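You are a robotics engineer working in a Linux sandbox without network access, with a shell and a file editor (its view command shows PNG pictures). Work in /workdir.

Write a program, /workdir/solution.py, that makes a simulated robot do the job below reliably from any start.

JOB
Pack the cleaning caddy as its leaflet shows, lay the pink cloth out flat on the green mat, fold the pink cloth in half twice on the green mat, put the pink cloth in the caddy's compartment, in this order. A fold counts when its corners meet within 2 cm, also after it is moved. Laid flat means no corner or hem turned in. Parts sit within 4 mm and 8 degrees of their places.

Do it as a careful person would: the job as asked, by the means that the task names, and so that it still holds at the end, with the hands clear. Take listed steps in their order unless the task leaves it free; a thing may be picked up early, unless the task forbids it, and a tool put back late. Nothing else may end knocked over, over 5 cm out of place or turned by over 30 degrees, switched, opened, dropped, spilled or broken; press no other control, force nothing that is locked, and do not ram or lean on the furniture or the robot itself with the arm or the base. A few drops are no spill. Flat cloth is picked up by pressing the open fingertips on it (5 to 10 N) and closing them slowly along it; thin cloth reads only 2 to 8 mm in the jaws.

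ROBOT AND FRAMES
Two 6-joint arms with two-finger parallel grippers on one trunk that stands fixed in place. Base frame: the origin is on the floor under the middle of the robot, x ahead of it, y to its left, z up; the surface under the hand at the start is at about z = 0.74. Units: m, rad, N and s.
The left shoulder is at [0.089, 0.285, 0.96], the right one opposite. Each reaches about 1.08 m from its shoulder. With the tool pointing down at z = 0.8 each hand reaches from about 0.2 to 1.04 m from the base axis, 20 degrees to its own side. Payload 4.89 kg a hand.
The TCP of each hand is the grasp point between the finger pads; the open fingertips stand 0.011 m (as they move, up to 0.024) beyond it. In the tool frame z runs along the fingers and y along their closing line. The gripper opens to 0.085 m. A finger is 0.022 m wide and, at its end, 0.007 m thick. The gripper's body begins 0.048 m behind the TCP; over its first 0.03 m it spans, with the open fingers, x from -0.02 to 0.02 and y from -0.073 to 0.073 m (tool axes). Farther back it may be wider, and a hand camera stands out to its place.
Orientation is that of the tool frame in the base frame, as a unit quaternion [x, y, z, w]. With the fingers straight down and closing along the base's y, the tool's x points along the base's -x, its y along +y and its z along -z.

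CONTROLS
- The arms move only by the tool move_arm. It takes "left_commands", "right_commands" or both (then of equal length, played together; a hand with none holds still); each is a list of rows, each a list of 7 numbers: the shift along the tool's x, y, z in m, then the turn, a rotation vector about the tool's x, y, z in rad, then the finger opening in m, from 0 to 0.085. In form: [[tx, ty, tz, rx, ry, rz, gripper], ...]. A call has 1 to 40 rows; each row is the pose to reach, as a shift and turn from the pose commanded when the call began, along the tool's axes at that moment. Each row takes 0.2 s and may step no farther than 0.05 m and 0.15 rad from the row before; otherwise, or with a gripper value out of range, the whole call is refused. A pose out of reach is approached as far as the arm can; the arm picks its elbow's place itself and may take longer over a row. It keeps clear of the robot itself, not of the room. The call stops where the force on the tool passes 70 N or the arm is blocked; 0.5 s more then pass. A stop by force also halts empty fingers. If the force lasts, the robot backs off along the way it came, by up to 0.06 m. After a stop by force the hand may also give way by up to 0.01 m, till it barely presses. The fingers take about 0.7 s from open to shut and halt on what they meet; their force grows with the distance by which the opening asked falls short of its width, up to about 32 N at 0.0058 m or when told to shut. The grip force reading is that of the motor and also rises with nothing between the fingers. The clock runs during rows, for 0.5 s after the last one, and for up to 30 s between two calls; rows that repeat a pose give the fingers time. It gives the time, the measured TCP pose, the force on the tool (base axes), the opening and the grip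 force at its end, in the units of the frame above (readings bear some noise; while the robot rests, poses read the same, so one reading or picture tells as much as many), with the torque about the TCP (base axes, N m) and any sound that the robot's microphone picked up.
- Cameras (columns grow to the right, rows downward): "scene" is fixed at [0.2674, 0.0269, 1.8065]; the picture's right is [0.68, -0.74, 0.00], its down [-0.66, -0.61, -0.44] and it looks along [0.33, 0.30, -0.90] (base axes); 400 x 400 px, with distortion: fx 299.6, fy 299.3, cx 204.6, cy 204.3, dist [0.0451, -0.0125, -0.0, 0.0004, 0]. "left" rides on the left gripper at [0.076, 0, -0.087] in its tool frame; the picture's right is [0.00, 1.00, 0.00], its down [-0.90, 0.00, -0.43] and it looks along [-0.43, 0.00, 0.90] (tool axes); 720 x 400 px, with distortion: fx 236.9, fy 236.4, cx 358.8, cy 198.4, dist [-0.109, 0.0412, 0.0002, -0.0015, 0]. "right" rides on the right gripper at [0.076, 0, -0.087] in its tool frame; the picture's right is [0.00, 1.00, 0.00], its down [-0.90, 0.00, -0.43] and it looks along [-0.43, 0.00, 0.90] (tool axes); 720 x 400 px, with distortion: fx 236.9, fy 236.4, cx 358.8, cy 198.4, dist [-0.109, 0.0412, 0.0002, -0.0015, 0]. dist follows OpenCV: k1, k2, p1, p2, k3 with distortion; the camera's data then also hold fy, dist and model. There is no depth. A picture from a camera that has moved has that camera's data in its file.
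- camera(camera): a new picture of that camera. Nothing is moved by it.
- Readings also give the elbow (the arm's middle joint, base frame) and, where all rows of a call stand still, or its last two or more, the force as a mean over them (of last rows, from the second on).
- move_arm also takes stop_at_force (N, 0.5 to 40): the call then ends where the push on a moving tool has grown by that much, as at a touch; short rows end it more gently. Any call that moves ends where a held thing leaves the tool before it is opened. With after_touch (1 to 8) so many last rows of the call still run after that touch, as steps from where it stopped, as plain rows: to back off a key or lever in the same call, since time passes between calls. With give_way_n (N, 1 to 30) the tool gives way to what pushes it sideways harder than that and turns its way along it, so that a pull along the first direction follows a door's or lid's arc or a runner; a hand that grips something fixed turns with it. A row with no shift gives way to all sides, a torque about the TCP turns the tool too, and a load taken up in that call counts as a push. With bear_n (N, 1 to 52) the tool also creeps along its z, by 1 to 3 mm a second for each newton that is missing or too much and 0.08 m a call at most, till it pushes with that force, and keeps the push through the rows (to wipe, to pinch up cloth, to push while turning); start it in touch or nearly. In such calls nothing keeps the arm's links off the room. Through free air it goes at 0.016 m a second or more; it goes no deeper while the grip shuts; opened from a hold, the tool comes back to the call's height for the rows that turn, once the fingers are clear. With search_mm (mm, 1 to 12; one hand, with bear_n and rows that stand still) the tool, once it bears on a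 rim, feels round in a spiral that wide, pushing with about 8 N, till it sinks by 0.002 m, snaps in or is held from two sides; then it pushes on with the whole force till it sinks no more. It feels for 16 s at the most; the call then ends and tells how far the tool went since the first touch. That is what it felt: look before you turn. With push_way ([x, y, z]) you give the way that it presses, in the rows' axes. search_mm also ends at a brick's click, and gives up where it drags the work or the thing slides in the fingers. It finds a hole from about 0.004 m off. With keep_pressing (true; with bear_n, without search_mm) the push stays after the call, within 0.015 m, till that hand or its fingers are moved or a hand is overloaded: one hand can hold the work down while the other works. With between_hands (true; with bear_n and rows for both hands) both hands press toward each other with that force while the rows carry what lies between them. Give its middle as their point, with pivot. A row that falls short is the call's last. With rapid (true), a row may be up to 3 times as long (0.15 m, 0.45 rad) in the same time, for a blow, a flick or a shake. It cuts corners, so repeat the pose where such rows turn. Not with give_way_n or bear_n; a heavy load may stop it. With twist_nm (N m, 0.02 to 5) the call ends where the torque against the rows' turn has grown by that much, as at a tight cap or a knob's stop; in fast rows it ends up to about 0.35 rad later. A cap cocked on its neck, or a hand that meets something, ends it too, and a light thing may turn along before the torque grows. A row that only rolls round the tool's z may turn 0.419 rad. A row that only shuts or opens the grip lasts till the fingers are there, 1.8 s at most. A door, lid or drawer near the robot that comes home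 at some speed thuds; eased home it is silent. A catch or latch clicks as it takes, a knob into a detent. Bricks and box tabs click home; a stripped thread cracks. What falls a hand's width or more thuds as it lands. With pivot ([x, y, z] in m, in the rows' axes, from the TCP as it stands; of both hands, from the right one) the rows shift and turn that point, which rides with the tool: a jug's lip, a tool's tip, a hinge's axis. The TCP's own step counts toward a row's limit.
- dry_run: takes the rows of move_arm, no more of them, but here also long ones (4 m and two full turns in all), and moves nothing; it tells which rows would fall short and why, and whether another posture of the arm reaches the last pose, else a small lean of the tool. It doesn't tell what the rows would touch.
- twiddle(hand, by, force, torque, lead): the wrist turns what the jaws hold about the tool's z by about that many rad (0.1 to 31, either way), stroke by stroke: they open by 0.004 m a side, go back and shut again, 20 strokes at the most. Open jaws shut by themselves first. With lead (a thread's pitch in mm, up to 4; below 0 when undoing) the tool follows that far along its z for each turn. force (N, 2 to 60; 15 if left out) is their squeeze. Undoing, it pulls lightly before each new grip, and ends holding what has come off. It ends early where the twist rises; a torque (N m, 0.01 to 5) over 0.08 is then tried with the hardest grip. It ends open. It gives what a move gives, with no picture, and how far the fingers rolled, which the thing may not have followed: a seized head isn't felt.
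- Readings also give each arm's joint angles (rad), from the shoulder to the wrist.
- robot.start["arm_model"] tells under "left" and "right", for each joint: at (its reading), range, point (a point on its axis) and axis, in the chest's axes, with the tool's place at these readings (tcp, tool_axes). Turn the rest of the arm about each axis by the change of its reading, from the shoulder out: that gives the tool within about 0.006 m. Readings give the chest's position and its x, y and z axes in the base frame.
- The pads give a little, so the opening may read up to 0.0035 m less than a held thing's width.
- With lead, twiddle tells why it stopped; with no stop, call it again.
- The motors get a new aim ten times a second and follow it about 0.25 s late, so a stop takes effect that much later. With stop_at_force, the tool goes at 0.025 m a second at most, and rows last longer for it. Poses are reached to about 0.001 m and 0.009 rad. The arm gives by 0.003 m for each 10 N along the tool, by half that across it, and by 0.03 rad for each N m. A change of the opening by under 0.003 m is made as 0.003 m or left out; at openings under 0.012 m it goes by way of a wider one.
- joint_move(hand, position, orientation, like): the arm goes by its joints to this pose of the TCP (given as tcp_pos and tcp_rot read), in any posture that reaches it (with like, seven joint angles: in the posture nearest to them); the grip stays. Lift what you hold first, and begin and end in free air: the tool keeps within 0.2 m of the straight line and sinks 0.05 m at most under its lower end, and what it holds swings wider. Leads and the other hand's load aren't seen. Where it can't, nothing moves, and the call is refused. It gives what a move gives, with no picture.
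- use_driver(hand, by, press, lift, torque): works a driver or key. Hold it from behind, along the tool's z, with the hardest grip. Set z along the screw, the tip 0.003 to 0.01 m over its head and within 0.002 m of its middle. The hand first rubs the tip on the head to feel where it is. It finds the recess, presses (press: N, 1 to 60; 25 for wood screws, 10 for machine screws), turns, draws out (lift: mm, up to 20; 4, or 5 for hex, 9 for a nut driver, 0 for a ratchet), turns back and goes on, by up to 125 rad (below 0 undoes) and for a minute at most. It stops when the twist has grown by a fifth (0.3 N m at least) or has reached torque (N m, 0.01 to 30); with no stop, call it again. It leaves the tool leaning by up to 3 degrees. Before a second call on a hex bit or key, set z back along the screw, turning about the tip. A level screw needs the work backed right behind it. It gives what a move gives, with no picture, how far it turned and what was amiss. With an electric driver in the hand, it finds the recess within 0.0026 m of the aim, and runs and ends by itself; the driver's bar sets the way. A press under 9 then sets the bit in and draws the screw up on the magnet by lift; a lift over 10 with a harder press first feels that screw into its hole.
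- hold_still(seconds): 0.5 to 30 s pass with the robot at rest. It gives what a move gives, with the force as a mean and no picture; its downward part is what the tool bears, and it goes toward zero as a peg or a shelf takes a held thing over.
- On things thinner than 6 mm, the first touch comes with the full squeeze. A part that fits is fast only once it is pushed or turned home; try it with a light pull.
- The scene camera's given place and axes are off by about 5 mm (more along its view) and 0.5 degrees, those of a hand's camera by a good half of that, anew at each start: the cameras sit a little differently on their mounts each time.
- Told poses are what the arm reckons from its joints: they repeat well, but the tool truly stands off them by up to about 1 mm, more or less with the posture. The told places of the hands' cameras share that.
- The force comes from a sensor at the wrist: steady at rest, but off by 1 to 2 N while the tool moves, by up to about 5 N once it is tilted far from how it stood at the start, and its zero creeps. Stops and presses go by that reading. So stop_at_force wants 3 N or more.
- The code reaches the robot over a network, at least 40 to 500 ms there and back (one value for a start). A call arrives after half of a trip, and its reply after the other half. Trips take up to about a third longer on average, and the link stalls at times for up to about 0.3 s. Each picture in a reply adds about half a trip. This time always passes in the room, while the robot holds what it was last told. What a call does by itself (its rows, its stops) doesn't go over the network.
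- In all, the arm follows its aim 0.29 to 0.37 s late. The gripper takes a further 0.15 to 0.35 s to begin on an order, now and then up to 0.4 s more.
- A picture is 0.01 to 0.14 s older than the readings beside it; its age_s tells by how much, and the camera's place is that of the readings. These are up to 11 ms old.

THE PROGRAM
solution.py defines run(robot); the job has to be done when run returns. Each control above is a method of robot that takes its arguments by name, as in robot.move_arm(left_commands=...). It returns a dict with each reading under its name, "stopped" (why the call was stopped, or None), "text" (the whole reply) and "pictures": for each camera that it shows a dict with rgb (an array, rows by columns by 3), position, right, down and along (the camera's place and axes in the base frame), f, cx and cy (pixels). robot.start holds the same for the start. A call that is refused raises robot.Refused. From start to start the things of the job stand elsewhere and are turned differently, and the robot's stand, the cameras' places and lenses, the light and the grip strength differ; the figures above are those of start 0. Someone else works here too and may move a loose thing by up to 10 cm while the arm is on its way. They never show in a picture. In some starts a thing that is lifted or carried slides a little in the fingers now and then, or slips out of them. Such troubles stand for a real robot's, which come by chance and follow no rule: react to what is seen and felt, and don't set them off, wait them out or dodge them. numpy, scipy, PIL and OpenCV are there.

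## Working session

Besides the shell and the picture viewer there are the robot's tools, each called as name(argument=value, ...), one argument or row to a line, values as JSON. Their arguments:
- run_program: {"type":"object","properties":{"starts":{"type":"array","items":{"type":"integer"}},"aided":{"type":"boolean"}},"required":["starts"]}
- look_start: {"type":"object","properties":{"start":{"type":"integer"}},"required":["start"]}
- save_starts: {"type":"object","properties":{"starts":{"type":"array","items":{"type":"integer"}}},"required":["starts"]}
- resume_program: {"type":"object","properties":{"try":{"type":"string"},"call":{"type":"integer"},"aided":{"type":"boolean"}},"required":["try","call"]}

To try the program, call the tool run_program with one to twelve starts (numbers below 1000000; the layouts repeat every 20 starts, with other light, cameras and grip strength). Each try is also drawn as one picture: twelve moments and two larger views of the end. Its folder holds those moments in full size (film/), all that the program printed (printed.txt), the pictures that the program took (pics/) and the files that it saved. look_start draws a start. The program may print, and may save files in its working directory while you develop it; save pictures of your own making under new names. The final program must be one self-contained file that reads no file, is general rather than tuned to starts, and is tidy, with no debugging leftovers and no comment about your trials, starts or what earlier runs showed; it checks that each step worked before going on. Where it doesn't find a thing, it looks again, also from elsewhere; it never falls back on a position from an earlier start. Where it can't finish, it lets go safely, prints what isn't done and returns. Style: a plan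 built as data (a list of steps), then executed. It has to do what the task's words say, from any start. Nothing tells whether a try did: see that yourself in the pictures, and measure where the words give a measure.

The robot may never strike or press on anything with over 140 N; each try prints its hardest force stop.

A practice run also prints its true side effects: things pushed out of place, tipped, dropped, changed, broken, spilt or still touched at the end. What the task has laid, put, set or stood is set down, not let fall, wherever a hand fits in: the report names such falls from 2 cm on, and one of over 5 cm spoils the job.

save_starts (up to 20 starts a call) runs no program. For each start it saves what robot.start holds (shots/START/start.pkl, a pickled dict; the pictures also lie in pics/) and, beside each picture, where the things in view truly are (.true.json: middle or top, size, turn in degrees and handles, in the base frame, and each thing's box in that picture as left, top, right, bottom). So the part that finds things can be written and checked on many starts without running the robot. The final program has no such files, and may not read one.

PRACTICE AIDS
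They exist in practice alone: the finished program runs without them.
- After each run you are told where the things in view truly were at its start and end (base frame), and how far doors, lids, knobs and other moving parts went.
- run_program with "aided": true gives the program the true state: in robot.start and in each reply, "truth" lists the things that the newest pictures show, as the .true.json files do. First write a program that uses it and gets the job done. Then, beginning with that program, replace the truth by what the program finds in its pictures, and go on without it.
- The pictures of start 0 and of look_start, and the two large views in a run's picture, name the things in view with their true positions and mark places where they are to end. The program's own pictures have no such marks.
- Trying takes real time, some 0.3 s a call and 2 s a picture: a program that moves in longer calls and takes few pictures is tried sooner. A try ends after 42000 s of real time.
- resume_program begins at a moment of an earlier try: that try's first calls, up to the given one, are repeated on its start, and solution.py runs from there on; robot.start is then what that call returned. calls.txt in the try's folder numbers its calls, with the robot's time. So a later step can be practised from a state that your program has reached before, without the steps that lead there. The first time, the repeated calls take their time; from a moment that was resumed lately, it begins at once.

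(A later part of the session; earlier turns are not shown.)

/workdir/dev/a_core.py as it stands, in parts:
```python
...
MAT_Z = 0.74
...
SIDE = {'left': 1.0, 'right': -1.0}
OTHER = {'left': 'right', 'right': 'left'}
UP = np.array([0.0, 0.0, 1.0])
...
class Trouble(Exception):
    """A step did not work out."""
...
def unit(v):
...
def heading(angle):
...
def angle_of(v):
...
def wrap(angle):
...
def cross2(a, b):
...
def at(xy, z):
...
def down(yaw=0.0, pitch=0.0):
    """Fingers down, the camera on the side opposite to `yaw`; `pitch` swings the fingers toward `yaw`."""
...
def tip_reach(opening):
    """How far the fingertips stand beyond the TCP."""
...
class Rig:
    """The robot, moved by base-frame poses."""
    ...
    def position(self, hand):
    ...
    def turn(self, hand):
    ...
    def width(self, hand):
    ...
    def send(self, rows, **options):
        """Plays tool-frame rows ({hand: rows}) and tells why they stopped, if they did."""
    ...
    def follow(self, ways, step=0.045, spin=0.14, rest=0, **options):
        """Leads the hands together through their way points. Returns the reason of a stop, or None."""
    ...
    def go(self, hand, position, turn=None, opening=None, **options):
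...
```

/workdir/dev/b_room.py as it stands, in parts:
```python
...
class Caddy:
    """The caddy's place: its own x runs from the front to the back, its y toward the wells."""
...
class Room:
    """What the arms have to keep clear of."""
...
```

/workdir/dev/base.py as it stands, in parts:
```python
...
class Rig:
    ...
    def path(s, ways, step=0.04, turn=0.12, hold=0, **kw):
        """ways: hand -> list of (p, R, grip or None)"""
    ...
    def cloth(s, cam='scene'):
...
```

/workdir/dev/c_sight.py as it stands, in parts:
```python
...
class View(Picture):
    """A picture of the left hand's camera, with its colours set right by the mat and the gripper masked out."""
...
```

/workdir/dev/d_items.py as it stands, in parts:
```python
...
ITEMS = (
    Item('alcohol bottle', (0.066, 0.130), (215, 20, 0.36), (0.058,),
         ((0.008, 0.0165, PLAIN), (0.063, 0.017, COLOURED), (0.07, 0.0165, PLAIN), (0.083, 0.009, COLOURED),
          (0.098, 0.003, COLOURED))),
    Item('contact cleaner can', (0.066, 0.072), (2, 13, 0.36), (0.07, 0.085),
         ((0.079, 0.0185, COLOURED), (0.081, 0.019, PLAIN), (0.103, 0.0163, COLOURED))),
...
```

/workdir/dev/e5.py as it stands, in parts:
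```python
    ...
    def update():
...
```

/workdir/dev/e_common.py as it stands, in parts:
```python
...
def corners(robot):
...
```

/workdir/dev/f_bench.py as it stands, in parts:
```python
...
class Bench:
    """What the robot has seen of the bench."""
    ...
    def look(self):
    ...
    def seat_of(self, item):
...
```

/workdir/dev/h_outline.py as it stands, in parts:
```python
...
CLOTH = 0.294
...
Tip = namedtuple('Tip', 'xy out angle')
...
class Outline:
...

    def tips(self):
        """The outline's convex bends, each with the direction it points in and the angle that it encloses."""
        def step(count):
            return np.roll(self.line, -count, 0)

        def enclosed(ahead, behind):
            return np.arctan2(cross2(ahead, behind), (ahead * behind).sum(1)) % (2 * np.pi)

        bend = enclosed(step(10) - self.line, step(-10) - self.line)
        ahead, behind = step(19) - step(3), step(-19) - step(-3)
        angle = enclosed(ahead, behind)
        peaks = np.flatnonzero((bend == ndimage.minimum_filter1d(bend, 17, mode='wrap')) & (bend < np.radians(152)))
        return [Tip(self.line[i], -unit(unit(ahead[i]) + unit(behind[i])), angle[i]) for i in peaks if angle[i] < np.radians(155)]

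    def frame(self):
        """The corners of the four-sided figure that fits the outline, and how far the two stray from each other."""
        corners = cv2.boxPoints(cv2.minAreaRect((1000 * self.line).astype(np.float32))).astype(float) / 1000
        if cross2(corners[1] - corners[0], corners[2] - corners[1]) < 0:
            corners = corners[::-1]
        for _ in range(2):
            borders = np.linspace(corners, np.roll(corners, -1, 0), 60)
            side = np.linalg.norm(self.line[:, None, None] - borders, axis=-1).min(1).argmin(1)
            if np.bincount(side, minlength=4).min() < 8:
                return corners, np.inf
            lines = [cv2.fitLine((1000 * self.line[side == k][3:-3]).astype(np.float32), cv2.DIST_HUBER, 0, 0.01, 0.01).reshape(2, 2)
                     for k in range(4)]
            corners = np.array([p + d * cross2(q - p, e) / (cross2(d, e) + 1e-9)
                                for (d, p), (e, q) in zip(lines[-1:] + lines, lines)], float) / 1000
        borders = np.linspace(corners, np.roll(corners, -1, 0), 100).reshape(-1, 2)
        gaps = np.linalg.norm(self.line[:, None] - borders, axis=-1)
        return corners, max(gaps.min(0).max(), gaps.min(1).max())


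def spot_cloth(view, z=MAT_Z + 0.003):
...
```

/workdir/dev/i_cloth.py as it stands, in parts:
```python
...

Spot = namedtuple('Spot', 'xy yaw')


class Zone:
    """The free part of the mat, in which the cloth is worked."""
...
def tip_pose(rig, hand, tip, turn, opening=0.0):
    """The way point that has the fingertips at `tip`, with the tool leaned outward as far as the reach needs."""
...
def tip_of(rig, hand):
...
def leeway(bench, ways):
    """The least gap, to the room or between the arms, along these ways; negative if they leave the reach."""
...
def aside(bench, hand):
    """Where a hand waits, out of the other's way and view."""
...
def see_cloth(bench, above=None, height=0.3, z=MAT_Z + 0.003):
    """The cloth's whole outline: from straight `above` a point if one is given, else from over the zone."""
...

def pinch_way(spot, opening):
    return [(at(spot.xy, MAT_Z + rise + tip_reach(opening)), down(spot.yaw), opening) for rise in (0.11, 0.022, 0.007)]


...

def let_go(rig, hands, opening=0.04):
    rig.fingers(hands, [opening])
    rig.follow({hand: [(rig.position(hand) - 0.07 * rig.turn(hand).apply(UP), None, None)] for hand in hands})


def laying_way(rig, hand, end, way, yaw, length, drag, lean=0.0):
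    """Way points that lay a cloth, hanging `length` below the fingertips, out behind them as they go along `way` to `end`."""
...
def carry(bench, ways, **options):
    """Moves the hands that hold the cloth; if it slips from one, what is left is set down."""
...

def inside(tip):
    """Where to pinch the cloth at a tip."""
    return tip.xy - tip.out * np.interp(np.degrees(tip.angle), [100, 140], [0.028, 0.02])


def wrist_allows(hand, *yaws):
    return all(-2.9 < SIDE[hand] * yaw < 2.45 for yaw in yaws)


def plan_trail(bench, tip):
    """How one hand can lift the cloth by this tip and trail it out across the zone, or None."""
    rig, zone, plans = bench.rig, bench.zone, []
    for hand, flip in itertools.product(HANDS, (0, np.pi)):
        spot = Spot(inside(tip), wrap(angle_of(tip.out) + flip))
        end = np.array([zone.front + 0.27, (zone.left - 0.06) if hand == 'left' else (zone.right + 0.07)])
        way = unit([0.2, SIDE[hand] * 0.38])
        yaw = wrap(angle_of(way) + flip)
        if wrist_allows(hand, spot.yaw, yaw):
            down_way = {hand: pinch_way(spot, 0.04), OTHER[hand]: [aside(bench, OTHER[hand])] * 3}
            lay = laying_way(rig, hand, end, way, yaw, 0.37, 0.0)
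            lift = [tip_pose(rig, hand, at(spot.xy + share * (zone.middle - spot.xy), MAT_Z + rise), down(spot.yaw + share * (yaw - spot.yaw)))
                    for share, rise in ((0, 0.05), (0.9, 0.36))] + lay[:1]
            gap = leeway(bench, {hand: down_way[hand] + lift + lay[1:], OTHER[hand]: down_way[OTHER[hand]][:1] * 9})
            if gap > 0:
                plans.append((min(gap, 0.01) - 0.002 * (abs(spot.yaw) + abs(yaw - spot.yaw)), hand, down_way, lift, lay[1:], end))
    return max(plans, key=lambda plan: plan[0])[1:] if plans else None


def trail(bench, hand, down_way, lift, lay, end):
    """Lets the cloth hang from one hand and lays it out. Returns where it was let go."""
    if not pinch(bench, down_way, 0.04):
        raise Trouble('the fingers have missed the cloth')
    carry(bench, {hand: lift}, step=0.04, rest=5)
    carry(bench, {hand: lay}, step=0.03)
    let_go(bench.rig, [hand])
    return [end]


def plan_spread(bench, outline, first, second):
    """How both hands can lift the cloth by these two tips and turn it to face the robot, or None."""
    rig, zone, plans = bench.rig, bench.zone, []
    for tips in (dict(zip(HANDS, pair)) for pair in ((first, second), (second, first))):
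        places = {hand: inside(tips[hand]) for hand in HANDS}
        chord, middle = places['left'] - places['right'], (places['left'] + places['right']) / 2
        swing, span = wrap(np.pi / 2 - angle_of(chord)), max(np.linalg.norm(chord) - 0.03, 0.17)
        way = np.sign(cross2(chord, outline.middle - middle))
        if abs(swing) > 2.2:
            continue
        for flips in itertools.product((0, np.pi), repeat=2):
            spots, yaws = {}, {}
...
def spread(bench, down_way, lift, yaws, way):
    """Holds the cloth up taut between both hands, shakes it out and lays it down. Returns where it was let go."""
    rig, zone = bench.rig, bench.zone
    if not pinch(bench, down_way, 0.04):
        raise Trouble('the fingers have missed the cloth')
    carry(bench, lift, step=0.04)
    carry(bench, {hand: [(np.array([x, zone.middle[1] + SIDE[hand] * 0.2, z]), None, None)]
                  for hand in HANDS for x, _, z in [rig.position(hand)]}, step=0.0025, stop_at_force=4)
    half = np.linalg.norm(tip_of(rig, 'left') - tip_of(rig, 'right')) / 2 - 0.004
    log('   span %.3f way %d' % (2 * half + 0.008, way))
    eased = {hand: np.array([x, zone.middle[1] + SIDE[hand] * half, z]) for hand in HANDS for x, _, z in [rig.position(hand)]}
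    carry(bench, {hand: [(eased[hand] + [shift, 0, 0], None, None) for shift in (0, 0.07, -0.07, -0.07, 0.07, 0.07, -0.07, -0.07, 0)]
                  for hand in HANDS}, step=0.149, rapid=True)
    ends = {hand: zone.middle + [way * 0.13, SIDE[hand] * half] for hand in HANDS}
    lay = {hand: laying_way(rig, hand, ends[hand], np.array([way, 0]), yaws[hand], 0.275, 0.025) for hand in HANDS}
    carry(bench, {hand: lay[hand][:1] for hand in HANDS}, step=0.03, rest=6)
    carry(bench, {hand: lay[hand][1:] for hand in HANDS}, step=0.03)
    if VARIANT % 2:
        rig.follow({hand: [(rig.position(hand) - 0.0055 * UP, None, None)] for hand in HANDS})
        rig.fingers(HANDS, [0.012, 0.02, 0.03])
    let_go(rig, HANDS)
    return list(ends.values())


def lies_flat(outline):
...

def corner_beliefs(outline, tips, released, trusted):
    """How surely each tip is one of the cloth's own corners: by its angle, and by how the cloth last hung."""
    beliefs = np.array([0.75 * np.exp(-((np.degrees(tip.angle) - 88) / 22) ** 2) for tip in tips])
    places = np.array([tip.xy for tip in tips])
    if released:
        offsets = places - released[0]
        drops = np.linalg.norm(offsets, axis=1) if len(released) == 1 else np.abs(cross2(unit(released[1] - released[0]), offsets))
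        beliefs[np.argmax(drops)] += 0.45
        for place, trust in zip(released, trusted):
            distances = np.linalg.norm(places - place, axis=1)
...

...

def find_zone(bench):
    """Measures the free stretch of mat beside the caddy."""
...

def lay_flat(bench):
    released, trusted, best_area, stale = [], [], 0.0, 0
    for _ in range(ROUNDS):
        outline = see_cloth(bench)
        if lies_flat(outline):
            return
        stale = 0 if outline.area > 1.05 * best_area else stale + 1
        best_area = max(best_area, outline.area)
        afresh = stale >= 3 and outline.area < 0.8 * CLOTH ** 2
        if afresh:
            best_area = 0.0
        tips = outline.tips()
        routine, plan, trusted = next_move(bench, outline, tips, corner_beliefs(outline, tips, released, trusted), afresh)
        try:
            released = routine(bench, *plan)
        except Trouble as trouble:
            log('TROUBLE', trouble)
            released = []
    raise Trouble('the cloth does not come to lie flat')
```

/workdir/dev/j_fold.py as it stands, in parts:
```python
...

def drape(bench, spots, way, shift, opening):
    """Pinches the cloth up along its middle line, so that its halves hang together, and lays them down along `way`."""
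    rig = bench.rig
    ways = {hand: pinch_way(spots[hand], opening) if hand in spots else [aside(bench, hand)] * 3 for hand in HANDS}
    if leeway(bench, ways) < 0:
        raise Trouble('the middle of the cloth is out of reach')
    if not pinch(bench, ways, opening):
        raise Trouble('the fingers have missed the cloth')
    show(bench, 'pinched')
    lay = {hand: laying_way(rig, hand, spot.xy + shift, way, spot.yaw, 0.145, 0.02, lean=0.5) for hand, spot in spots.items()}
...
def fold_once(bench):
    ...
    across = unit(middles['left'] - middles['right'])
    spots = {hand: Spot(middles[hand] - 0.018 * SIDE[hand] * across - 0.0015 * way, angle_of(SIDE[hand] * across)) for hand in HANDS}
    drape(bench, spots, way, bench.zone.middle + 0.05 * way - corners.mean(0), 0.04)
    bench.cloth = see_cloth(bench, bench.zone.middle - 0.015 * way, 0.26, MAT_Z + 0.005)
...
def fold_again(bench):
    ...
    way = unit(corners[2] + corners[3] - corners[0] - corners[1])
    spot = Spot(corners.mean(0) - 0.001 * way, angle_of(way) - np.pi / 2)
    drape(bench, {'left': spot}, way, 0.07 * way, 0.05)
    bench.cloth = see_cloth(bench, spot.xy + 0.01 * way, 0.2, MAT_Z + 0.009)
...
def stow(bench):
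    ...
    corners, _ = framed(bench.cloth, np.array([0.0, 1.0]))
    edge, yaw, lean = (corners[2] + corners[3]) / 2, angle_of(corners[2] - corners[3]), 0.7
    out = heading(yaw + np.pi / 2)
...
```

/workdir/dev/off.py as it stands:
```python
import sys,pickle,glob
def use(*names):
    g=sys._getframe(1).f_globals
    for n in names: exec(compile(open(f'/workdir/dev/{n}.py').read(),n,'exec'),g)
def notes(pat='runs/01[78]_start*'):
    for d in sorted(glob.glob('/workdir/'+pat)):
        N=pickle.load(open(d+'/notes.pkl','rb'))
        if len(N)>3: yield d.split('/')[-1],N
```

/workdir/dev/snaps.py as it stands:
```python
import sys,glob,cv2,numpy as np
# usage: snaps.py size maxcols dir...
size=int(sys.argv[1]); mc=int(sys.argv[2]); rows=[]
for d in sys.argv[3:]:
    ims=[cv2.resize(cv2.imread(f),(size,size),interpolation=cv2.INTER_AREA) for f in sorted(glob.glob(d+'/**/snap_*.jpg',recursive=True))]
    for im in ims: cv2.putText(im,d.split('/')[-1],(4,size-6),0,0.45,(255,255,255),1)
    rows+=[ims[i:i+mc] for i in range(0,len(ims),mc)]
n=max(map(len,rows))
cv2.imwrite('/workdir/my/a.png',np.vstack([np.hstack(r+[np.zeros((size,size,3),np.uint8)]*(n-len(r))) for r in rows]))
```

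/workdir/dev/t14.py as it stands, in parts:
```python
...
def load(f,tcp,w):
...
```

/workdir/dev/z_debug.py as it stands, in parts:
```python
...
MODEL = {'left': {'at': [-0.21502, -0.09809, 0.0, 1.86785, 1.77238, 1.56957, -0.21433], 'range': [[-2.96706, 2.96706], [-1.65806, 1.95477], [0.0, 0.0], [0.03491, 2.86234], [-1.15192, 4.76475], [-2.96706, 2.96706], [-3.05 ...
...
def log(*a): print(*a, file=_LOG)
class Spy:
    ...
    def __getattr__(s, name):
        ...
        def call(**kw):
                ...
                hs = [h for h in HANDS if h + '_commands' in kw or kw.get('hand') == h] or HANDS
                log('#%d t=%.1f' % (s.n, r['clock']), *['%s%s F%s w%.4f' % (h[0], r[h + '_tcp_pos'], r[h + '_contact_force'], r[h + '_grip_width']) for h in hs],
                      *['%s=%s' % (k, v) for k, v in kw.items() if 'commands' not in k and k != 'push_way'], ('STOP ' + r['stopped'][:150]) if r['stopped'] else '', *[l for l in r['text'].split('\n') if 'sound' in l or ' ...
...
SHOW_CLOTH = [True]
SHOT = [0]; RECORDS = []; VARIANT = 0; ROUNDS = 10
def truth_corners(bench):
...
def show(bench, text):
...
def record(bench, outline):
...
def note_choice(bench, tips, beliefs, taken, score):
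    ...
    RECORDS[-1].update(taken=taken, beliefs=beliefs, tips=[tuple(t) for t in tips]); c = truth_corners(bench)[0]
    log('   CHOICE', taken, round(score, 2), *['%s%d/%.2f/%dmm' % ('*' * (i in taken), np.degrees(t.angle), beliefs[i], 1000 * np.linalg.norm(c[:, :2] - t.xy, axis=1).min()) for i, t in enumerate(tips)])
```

View /workdir/my/a.png

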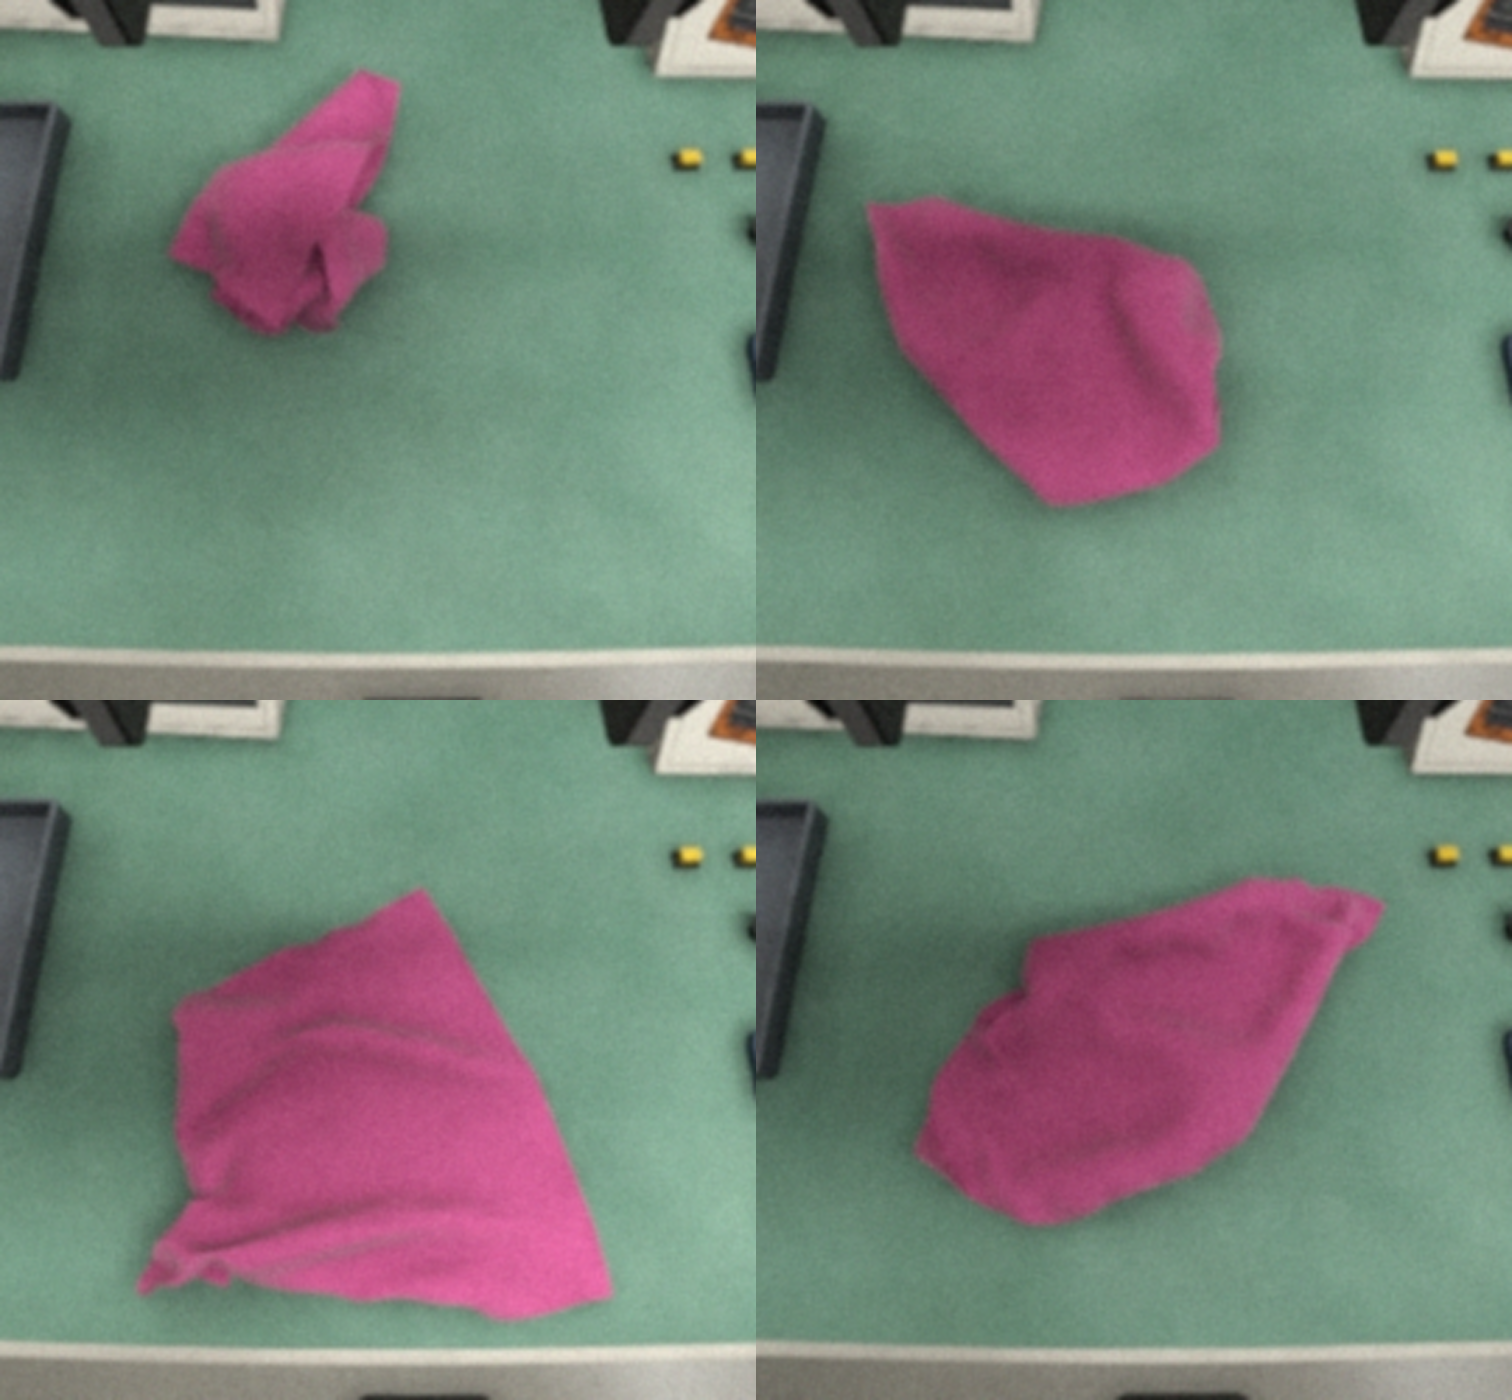

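```bash
cd /workdir/dev; cp i_cloth.py i_cloth_v1.py; python3 - <<'E'
import re
s=open('h_outline.py').read()
old=s[s.index("    def tips(self):"):s.index("    def frame(self):")]
new='''    def tips(self):
        """The outline's convex bends, and points along its plain stretches: where each points, and what angle it encloses."""
        def step(count):
            return np.roll(self.line, -count, 0)

        def enclosed(ahead, behind):
            return np.arctan2(cross2(ahead, behind), (ahead * behind).sum(1)) % (2 * np.pi)

        bend = enclosed(step(10) - self.line, step(-10) - self.line)
        ahead, behind = step(19) - step(3), step(-19) - step(-3)
        angle = enclosed(ahead, behind)
        peaks = (bend == ndimage.minimum_filter1d(bend, 17, mode='wrap')) & (bend < np.radians(152)) & (angle < np.radians(155))
        plain = ~ndimage.maximum_filter1d(peaks, 29, mode='wrap') & (np.arange(len(peaks)) % 12 == 0) & (angle < np.radians(195))
        return [Tip(self.line[i], heading(angle_of(ahead[i]) + angle[i] / 2 + np.pi), angle[i]) for i in np.flatnonzero(peaks | plain)]

'''
s=s.replace(old,new); open('h_outline.py','w').write(s)

s=open('i_cloth.py').read()
s=s.replace("Spot = namedtuple('Spot', 'xy yaw')\n","Spot = namedtuple('Spot', 'xy yaw inward opening')\nRelease = namedtuple('Release', 'xy belief')\n")
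old=s[s.index("def pinch_way("):s.index("def let_go(")]
new='''def pinch_ways(bench, spots):
    """Way points down to just over the cloth; a hand that has no spot goes aside."""
    return {hand: [(at(spots[hand].xy, MAT_Z + rise + tip_reach(spots[hand].opening)), down(spots[hand].yaw), spots[hand].opening)
                   for rise in (0.11, 0.03, 0.007)] if hand in spots else [aside(bench, hand)] * 3 for hand in HANDS}


def holding(rig, hands):
    return [hand for hand in hands if 0.0012 < rig.width(hand) < 0.025]


def pinch(bench, spots):
    """Pinches the cloth up at these spots; a hand that comes up empty tries again a little farther in."""
    rig, empty = bench.rig, dict(spots)
    stopped = rig.follow(pinch_ways(bench, spots))
    for attempt in range(4):
        if stopped:
            break
        show(bench, 'down')
        rig.send({hand: [[0, 0, 0, 0, 0, 0, opening] for opening in [spot.opening] * 2 + list(np.linspace(spot.opening, 0.012, 4)) + [0, 0]]
                  for hand, spot in empty.items()}, bear_n=7)
        note_pinch(bench, empty, attempt)
        empty = {hand: spot._replace(xy=spot.xy + spot.inward, opening=spot.opening + 0.005)
                 for hand, spot in empty.items() if not holding(rig, [hand])}
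        if not empty:
            return
        rig.follow({hand: [(rig.position(hand) + 0.025 * UP, None, None)] for hand in empty})
        stopped = rig.follow({hand: pinch_ways(bench, empty)[hand][1:] for hand in empty}, rest=2)
    let_go(rig, list(spots))
    raise Trouble('the fingers have missed the cloth')


'''
s=s.replace(old,new)
old=s[s.index("def inside(tip):"):s.index("def wrist_allows(")]
new='''def spot_at(tip, flip):
    """Where and how to pinch the cloth at a tip of its outline."""
    depth = np.interp(np.degrees(tip.angle), [100, 140], [TRIAL['depth'], 0.02])
    return Spot(tip.xy - depth * tip.out, wrap(angle_of(tip.out) + flip), -0.005 * tip.out, TRIAL['opening'])


'''
s=s.replace(old,new)
old=s[s.index("def plan_trail("):s.index("    carry(bench, lift, step=0.04)\n    carry(bench, {hand: [(np.array([x, zone")]
new='''def plan_trail(bench, tip):
    """How one hand can lift the cloth by this tip and trail it out across the zone, or None."""
    rig, zone, plans = bench.rig, bench.zone, []
    for hand, flip in itertools.product(HANDS, (0, np.pi)):
        spot = spot_at(tip, flip)
        end = np.array([zone.front + 0.27, (zone.left - 0.055) if hand == 'left' else (zone.right + 0.06)])
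        way = unit([0.2, SIDE[hand] * 0.38])
        yaw = wrap(angle_of(way) + flip)
        if wrist_allows(hand, spot.yaw, yaw):
            ways = pinch_ways(bench, {hand: spot})
            lay = laying_way(rig, hand, end, way, yaw, 0.38, 0.03)
            lift = [tip_pose(rig, hand, at(spot.xy + share * (zone.middle - spot.xy), MAT_Z + rise), down(spot.yaw + share * (yaw - spot.yaw)))
                    for share, rise in ((0, 0.05), (0.9, 0.37))] + lay[:1]
            gap = leeway(bench, {hand: ways[hand] + lift + lay[1:], OTHER[hand]: ways[OTHER[hand]] * 3})
            if gap > 0:
                plans.append((min(gap, 0.01) - 0.002 * (abs(spot.yaw) + abs(yaw - spot.yaw)), {hand: spot}, lift, lay[1:], end))
    return max(plans, key=lambda plan: plan[0])[1:] if plans else None


def trail(bench, spots, lift, lay, end):
    """Lets the cloth hang from one hand and lays it out. Returns where it was let go."""
    hand, = spots
    pinch(bench, spots)
    carry(bench, {hand: lift}, step=0.04, rest=5)
    note_hang(bench, spots)
    carry(bench, {hand: lay}, step=0.03)
    show(bench, 'laid')
    let_go(bench.rig, [hand])
    return {hand: end}


def plan_spread(bench, outline, first, second):
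    """How both hands can lift the cloth by these two tips and turn it to face the robot, or None."""
    rig, zone, plans = bench.rig, bench.zone, []
    for tips in (dict(zip(HANDS, pair)) for pair in ((first, second), (second, first))):
        places = {hand: spot_at(tips[hand], 0).xy for hand in HANDS}
        chord, middle = places['left'] - places['right'], (places['left'] + places['right']) / 2
        swing, span = wrap(np.pi / 2 - angle_of(chord)), max(np.linalg.norm(chord) - 0.03, 0.17)
        way = np.sign(cross2(chord, outline.middle - middle))
        if abs(swing) > 2.2:
            continue
        for flips in itertools.product((0, np.pi), repeat=2):
            spots = {hand: spot_at(tips[hand], flip) for hand, flip in zip(HANDS, flips)}
            yaws = {hand: spots[hand].yaw + swing + wrap(SIDE[hand] * (2 - way) * np.pi / 4 - angle_of(tips[hand].out) - swing)
                    for hand in HANDS}
            if not all(wrist_allows(hand, spots[hand].yaw, yaws[hand]) for hand in HANDS):
                continue
            ways, lift = pinch_ways(bench, spots), {hand: [] for hand in HANDS}
            for hand, (share, rise) in itertools.product(HANDS, ((0, 0.05), (0.25, 0.15), (0.6, 0.26), (1, 0.33))):
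                xy = (middle + share * (zone.middle - [0.05, 0] - middle)
                      + SIDE[hand] * heading(angle_of(chord) + share * swing) * (span + (0.02 if not share else 0)) / 2)
                lift[hand].append(tip_pose(rig, hand, at(xy, MAT_Z + rise), down(spots[hand].yaw + share * (yaws[hand] - spots[hand].yaw))))
            gap = leeway(bench, {hand: ways[hand] + lift[hand] for hand in HANDS})
            if gap > 0:
                effort = abs(swing) + 0.5 * sum(abs(spots[hand].yaw) + abs(yaws[hand]) for hand in HANDS) - 1.5 * way
                plans.append((min(gap, 0.01) - 0.002 * effort, spots, lift, yaws, way))
    return max(plans, key=lambda plan: plan[0])[1:] if plans else None


def spread(bench, spots, lift, yaws, way):
    """Holds the cloth up taut between both hands, shakes it out and lays it down. Returns where it was let go."""
    rig, zone = bench.rig, bench.zone
    pinch(bench, spots)
'''
s=s.replace(old,new)
s=s.replace("""    carry(bench, {hand: [(eased[hand] + [shift, 0, 0], None, None) for shift in (0, 0.07, -0.07, -0.07, 0.07, 0.07, -0.07, -0.07, 0)]
                  for hand in HANDS}, step=0.149, rapid=True)
""","""    note_hang(bench, spots)
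    carry(bench, {hand: [(eased[hand] + [shift, 0, 0], None, None) for shift in (0, 0.07, -0.07, -0.07, 0.07, 0.07, -0.07, -0.07, 0)]
                  for hand in HANDS}, step=0.149, rapid=True)
""")
s=s.replace("""    carry(bench, {hand: lay[hand][1:] for hand in HANDS}, step=0.03)
    if VARIANT % 2:""","""    note_hang(bench, spots)
    carry(bench, {hand: lay[hand][1:] for hand in HANDS}, step=0.03)
    show(bench, 'laid')
    if TRIAL['press']:""")
s=s.replace("    return list(ends.values())\n","    return ends\n")
old=s[s.index("def corner_beliefs("):s.index("def find_zone(")]
new='''def bell(value, middle, width):
    return np.exp(-((value - middle) / width) ** 2)


def corner_beliefs(tips, releases):
    """How surely each tip is one of the cloth's own corners, lying open: by its angle, and by how the cloth last hung."""
    places, angles = np.array([tip.xy for tip in tips]), np.degrees([tip.angle for tip in tips])
    beliefs = 0.55 * bell(angles, 88, 20)
    if not releases:
        return beliefs
    offsets = places - releases[0].xy
    drops = np.linalg.norm(offsets, axis=1) if len(releases) == 1 else np.abs(cross2(unit(releases[1].xy - releases[0].xy), offsets))
    full = 0.37 if len(releases) == 1 else 0.265
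    hung = np.interp(drops / full, [0.65, 0.9], [0, 1]) * np.interp(drops.max() - drops, [0.025, 0.06], [1, 0])
    beliefs += hung * (0.95 * bell(angles, 88, 45) - beliefs)
    for release in releases:
        near = np.linalg.norm(places - release.xy, axis=1) < 0.05
        trust = max(release.belief * (0.95 if drops.max() > 0.88 * full else 0.6), 0.9 * (drops.max() > 0.355))
        beliefs[near] = trust * bell(angles[near], 82, 45)
    return beliefs


def spread_worth(first, second, belief, other_belief):
    """The chance of a gain from lifting the cloth by a believed corner and a second point of the outline."""
    chord = second.xy - first.xy
    span = np.linalg.norm(chord)
    slants = np.degrees([np.arccos(-unit(chord) @ first.out), np.arccos(unit(chord) @ second.out)])
    along_hem = np.interp(slants, [5, 22, 70, 90], [0, 1, 1, 0])
    neighbour = other_belief * along_hem[1] * np.interp(span, [0.2, 0.275, 0.305, 0.325], [0.3, 1, 1, 0])
    elsewhere = np.interp(span, [0.19, 0.27, 0.32, 0.35], [0.3, 0.5, 0.5, 0]) * np.interp(np.degrees(second.angle), [130, 175], [1, 0.85])
    return belief * along_hem[0] * (neighbour + (1 - other_belief) * elsewhere) * (span > 0.19)


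def next_move(bench, outline, releases, afresh):
    """The most promising move that the arms can make: its routine, its plan and the belief in each hand's tip."""
    tips = outline.tips()
    beliefs = corner_beliefs(tips, releases)
    choices = [(0.15 + 0.1 * beliefs[i] + 0.3 * np.linalg.norm(tip.xy - outline.middle) - 0.02 * tip.angle, (i,)) for i, tip in enumerate(tips)]
    if not afresh:
        choices += [(spread_worth(tips[i], tips[j], beliefs[i], beliefs[j]), (i, j)) for i, j in itertools.permutations(range(len(tips)), 2)]
    for worth, taken in sorted(choices, reverse=True):
        chosen = [tips[i] for i in taken]
        plan = plan_trail(bench, *chosen) if len(taken) == 1 else plan_spread(bench, outline, *chosen)
        if plan:
            note_choice(bench, tips, beliefs, taken, worth)
            held = {hand: beliefs[min(taken, key=lambda i: np.linalg.norm(tips[i].xy - spot.xy))] for hand, spot in plan[0].items()}
            return (trail if len(taken) == 1 else spread), plan, held
    raise Trouble('no part of the cloth is within reach')


'''
s=s.replace(old,new)
old=s[s.index("def lay_flat("):]
new='''def lay_flat(bench):
    """Lifts and lays the cloth till it lies flat: what hangs lowest is a corner, and two neighbouring corners open it."""
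    releases, spreads = [], 0
    for _ in range(ROUNDS):
        new_trial()
        outline = see_cloth(bench)
        if lies_flat(outline):
            return
        second_view(bench)
        routine, plan, held = next_move(bench, outline, releases, spreads >= (3 if outline.area < 0.55 * CLOTH ** 2 else 6))
        spreads = spreads + 1 if routine is spread else 0
        try:
            releases = [Release(xy, held[hand]) for hand, xy in routine(bench, *plan).items()]
        except Trouble as trouble:
            log('TROUBLE', trouble)
            releases = []
    raise Trouble('the cloth does not come to lie flat')
'''
s=s.replace(old,new)
open('i_cloth.py','w').write(s)

s=open('j_fold.py').read()
s=s.replace("def drape(bench, spots, way, shift, opening):","def drape(bench, spots, way, shift):")
s=s.replace("""    ways = {hand: pinch_way(spots[hand], opening) if hand in spots else [aside(bench, hand)] * 3 for hand in HANDS}
    if leeway(bench, ways) < 0:
        raise Trouble('the middle of the cloth is out of reach')
    if not pinch(bench, ways, opening):
        raise Trouble('the fingers have missed the cloth')
""","""    if leeway(bench, pinch_ways(bench, spots)) < 0:
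        raise Trouble('the middle of the cloth is out of reach')
    pinch(bench, spots)
""")
s=s.replace("""    spots = {hand: Spot(middles[hand] - 0.018 * SIDE[hand] * across - 0.0015 * way, angle_of(SIDE[hand] * across)) for hand in HANDS}
    drape(bench, spots, way, bench.zone.middle + 0.05 * way - corners.mean(0), 0.04)""","""    spots = {hand: Spot(middles[hand] - 0.018 * out - 0.0015 * way, angle_of(out), -0.005 * out, 0.04)
             for hand in HANDS for out in [SIDE[hand] * across]}
    drape(bench, spots, way, bench.zone.middle + 0.05 * way - corners.mean(0))""")
s=s.replace("""    spot = Spot(corners.mean(0) - 0.001 * way, angle_of(way) - np.pi / 2)
    drape(bench, {'left': spot}, way, 0.07 * way, 0.05)""","""    spot = Spot(corners.mean(0) - 0.001 * way, angle_of(way) - np.pi / 2, np.zeros(2), 0.05)
    drape(bench, {'left': spot}, way, 0.07 * way)""")
s=s.replace("edge, yaw, lean = (corners[2] + corners[3]) / 2, angle_of(corners[2] - corners[3]), 0.7","edge, yaw, lean = (corners[2] + corners[3]) / 2 - [0, 0.002], angle_of(corners[2] - corners[3]), 0.7")
open('j_fold.py','w').write(s)

s=open('z_debug.py').read()
s=s.replace("ROUNDS = 10","ROUNDS = 8; TRIAL = dict(depth=0.028, opening=0.04, press=0); RNG = np.random.default_rng()")
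s=s.replace("""'%s%s F%s w%.4f' % (h[0], r[h + '_tcp_pos'], r[h + '_contact_force'], r[h + '_grip_width'])""","""'%s%s F%s%s w%.4f' % (h[0], r[h + '_tcp_pos'], r[h + '_contact_force'], ' M%s' % r[h + '_moment'] if 'bear_n' in kw else '', r[h + '_grip_width'])""")
s=s.replace("for i, t in enumerate(tips)])","for i, t in enumerate(tips) if t.angle < 2.5 or i in taken])")
s+='''def new_trial():
    TRIAL.update(depth=float(RNG.choice([0.022, 0.028])), opening=float(RNG.choice([0.028, 0.034, 0.04])), press=int(RNG.integers(2))); log('   TRIAL', TRIAL)
def note_pinch(bench, spots, attempt):
    c = truth_corners(bench)[0]
    for h, spot in spots.items():
        d = np.linalg.norm(c - tip_of(bench.rig, h), axis=1)
        log('   PINCH', h, 'try', attempt, 'open %.3f depth %.3f w %.4f' % (spot.opening, TRIAL['depth'], bench.rig.width(h)), 'corner', d.argmin(), '%dmm' % (1000 * d.min()))
def note_hang(bench, spots):
    c = truth_corners(bench)[0]
    log('   HANG', *['%s %s' % (h[0], (1000 * np.linalg.norm(c - tip_of(bench.rig, h), axis=1)).astype(int).tolist()) for h in spots], 'drop', (1000 * (tip_of(bench.rig, list(spots)[0])[2] - c[:, 2])).astype(int).tolist())
def pic_of(v):
    return dict(rgb=v.rgb, position=v.position, right=v.axes[:, 0], down=v.axes[:, 1], along=v.axes[:, 2], f=v.focal[0], fy=v.focal[1], cx=v.centre[0], cy=v.centre[1], dist=v.dist)
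def second_view(bench):
    rig = bench.rig; rig.go('left', rig.position('left') + [0, 0.17, -0.06]); v = bench.look()
    RECORDS[-1]['second'] = dict(pic=pic_of(v), tcp=rig.position('left'), quat=rig.turn('left').as_quat(), width=rig.width('left'))
'''
open('z_debug.py','w').write(s)
E
cat > t15.py <<'E'
import sys,os; sys.path.insert(0,'/workdir/dev'); os.chdir('/tmp')
from off import *
use('a_core','b_room','c_sight','d_items','f_bench','g_pack','h_outline','i_cloth','j_fold','z_debug')
R=pickle.load(open('/workdir/runs/020_start104/cloth.pkl','rb'))
class Fake:
    def __init__(s):
        s.start={'arm_model':MODEL,'chest position':[0,0,0.96],'chest axes':np.eye(3),'left_tcp_pos':[0.6434,0.0815,1.1126],'left_tcp_rot':[0,1,0,0],'right_tcp_pos':[0.4369,-0.229,1.06],'right_tcp_rot':[0,1,0,0],'left_grip_width':0.085,'right_grip_width':0.085}; s.n=0; s.truth={}
    def move_arm(s,**kw):
        r=dict(s.start); r['stopped']=None
        for h in HANDS:
            if h+'_commands' in kw:
                rows=np.array(kw[h+'_commands']); assert len(rows)<=40
                d=np.diff(np.r_[np.zeros((1,3)),rows[:,:3]],axis=0); assert np.linalg.norm(d,axis=1).max()<=(0.15 if kw.get('rapid') else 0.05)
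                Rr=Rot.from_quat(r[h+'_tcp_rot']); r[h+'_tcp_pos']=np.array(r[h+'_tcp_pos'])+Rr.apply(rows[-1,:3]); r[h+'_tcp_rot']=(Rr*Rot.from_rotvec(rows[-1,3:6])).as_quat(); r[h+'_grip_width']=max(rows[-1,6],0.003 if RNG.random()<0.7 or rows[0,6]==0 else 0)
        s.start=r; return r
rel={2:[Release(np.array([0.7256,0.2607]),0.55)],3:[Release(np.array([0.767,0.2086]),0.2),Release(np.array([0.767,-0.047]),0.5)],4:[Release(np.array([0.5075,0.2016]),0.3),Release(np.array([0.5075,-0.042]),0.9)],8:[Release(np.array([0.728,-0.088]),0.55)]}
for k,r in enumerate(R):
    rig=Rig(Fake()); bench=Bench(rig); bench.corner = np.array([0.457, 0.677]); bench.room = Room(0.698, 0.85); bench.room.things['caddy'] = Caddy((0.711, 0.485), 0)
    for item in ITEMS: bench.room.things[item.name] = bench.seat_of(item)
    z=r['zone']; bench.zone=Zone(z['front'],z['back'],-0.158,z['left']); rig.robot.truth={'pink cloth':r['truth']}
    bench.view=View(r['pic'],r['tcp'],Rot.from_quat(r['quat']),r['width']); o=spot_cloth(bench.view); record(bench,o)
    t=time.time(); routine,plan,held=next_move(bench,o,rel.get(k,[]),False); print(k,routine.__name__,held,round(time.time()-t,1))
    try: routine(bench,*plan)
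    except Trouble as e: print(e)
E
python3 t15.py; grep CHOICE /tmp/log.txt; mkdir -p /tmp/x; mv /tmp/snap_*.jpg /tmp/x; python3 snaps.py 380 4 /tmp/x
```

```text
0 trail {'left': np.float64(0.5458761833135805)} 0.4
1 trail {'left': np.float64(0.5453034924289075)} 0.4
2 trail {'left': np.float64(0.3259508576891142)} 0.4
3 spread {'left': np.float64(0.11290821181196041), 'right': np.float64(0.5052132624713096)} 0.3
4 spread {'left': np.float64(0.947939660140138), 'right': np.float64(0.829374257037783)} 0.6
5 spread {'left': np.float64(0.5339744241301295), 'right': np.float64(0.4467335764006999)} 0.6
6 spread {'left': np.float64(0.5398102970435164), 'right': np.float64(0.43931816055369033)} 0.7
7 spread {'left': np.float64(0.5133875160225113), 'right': np.float64(0.35260797617507145)} 0.7
8 spread {'left': np.float64(0.6844803525493126), 'right': np.float64(4.472245259249739e-11)} 0.4
9 spread {'left': np.float64(0.5302086376057576), 'right': np.float64(0.040643760098892624)} 0.4
10 spread {'left': np.float64(0.021888096529898968), 'right': np.float64(0.41744320949266067)} 0.7
   CHOICE (6,) 0.21 128/0.01/33mm 132/0.00/32mm 134/0.00/45mm *89/0.55/4mm 99/0.41/28mm 95/0.48/74mm 140/0.00/6mm
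   CHOICE (5,) 0.21 128/0.01/33mm 122/0.03/34mm 136/0.00/45mm *89/0.55/4mm 100/0.38/29mm 95/0.47/76mm 141/0.00/6mm
   CHOICE (15,) 0.2 121/0.29/53mm 130/0.01/62mm *76/0.33/46mm 131/0.00/100mm
   CHOICE (0, 21) 0.26 *94/0.51/2mm 71/0.28/51mm *93/0.11/54mm 139/0.02/6mm 136/0.00/53mm
   CHOICE (13, 2) 0.87 *89/0.83/4mm *90/0.95/2mm 106/0.24/76mm 46/0.15/49mm
   CHOICE (13, 2) 0.39 *78/0.45/2mm *91/0.53/2mm 104/0.27/78mm 58/0.06/50mm
   CHOICE (13, 2) 0.39 *78/0.44/3mm *85/0.54/2mm 102/0.33/79mm 67/0.19/51mm
   CHOICE (12, 2) 0.34 *74/0.35/5mm *82/0.51/3mm 102/0.32/79mm 71/0.28/49mm
   CHOICE (26, 17) 0.24 67/0.47/0mm *184/0.00/110mm 116/0.07/99mm *113/0.68/2mm
   CHOICE (29, 10) 0.26 *55/0.04/1mm 101/0.36/47mm 103/0.30/4mm *91/0.53/3mm
   CHOICE (32, 22) 0.21 24/0.00/4mm *52/0.02/3mm *77/0.42/5mm
```

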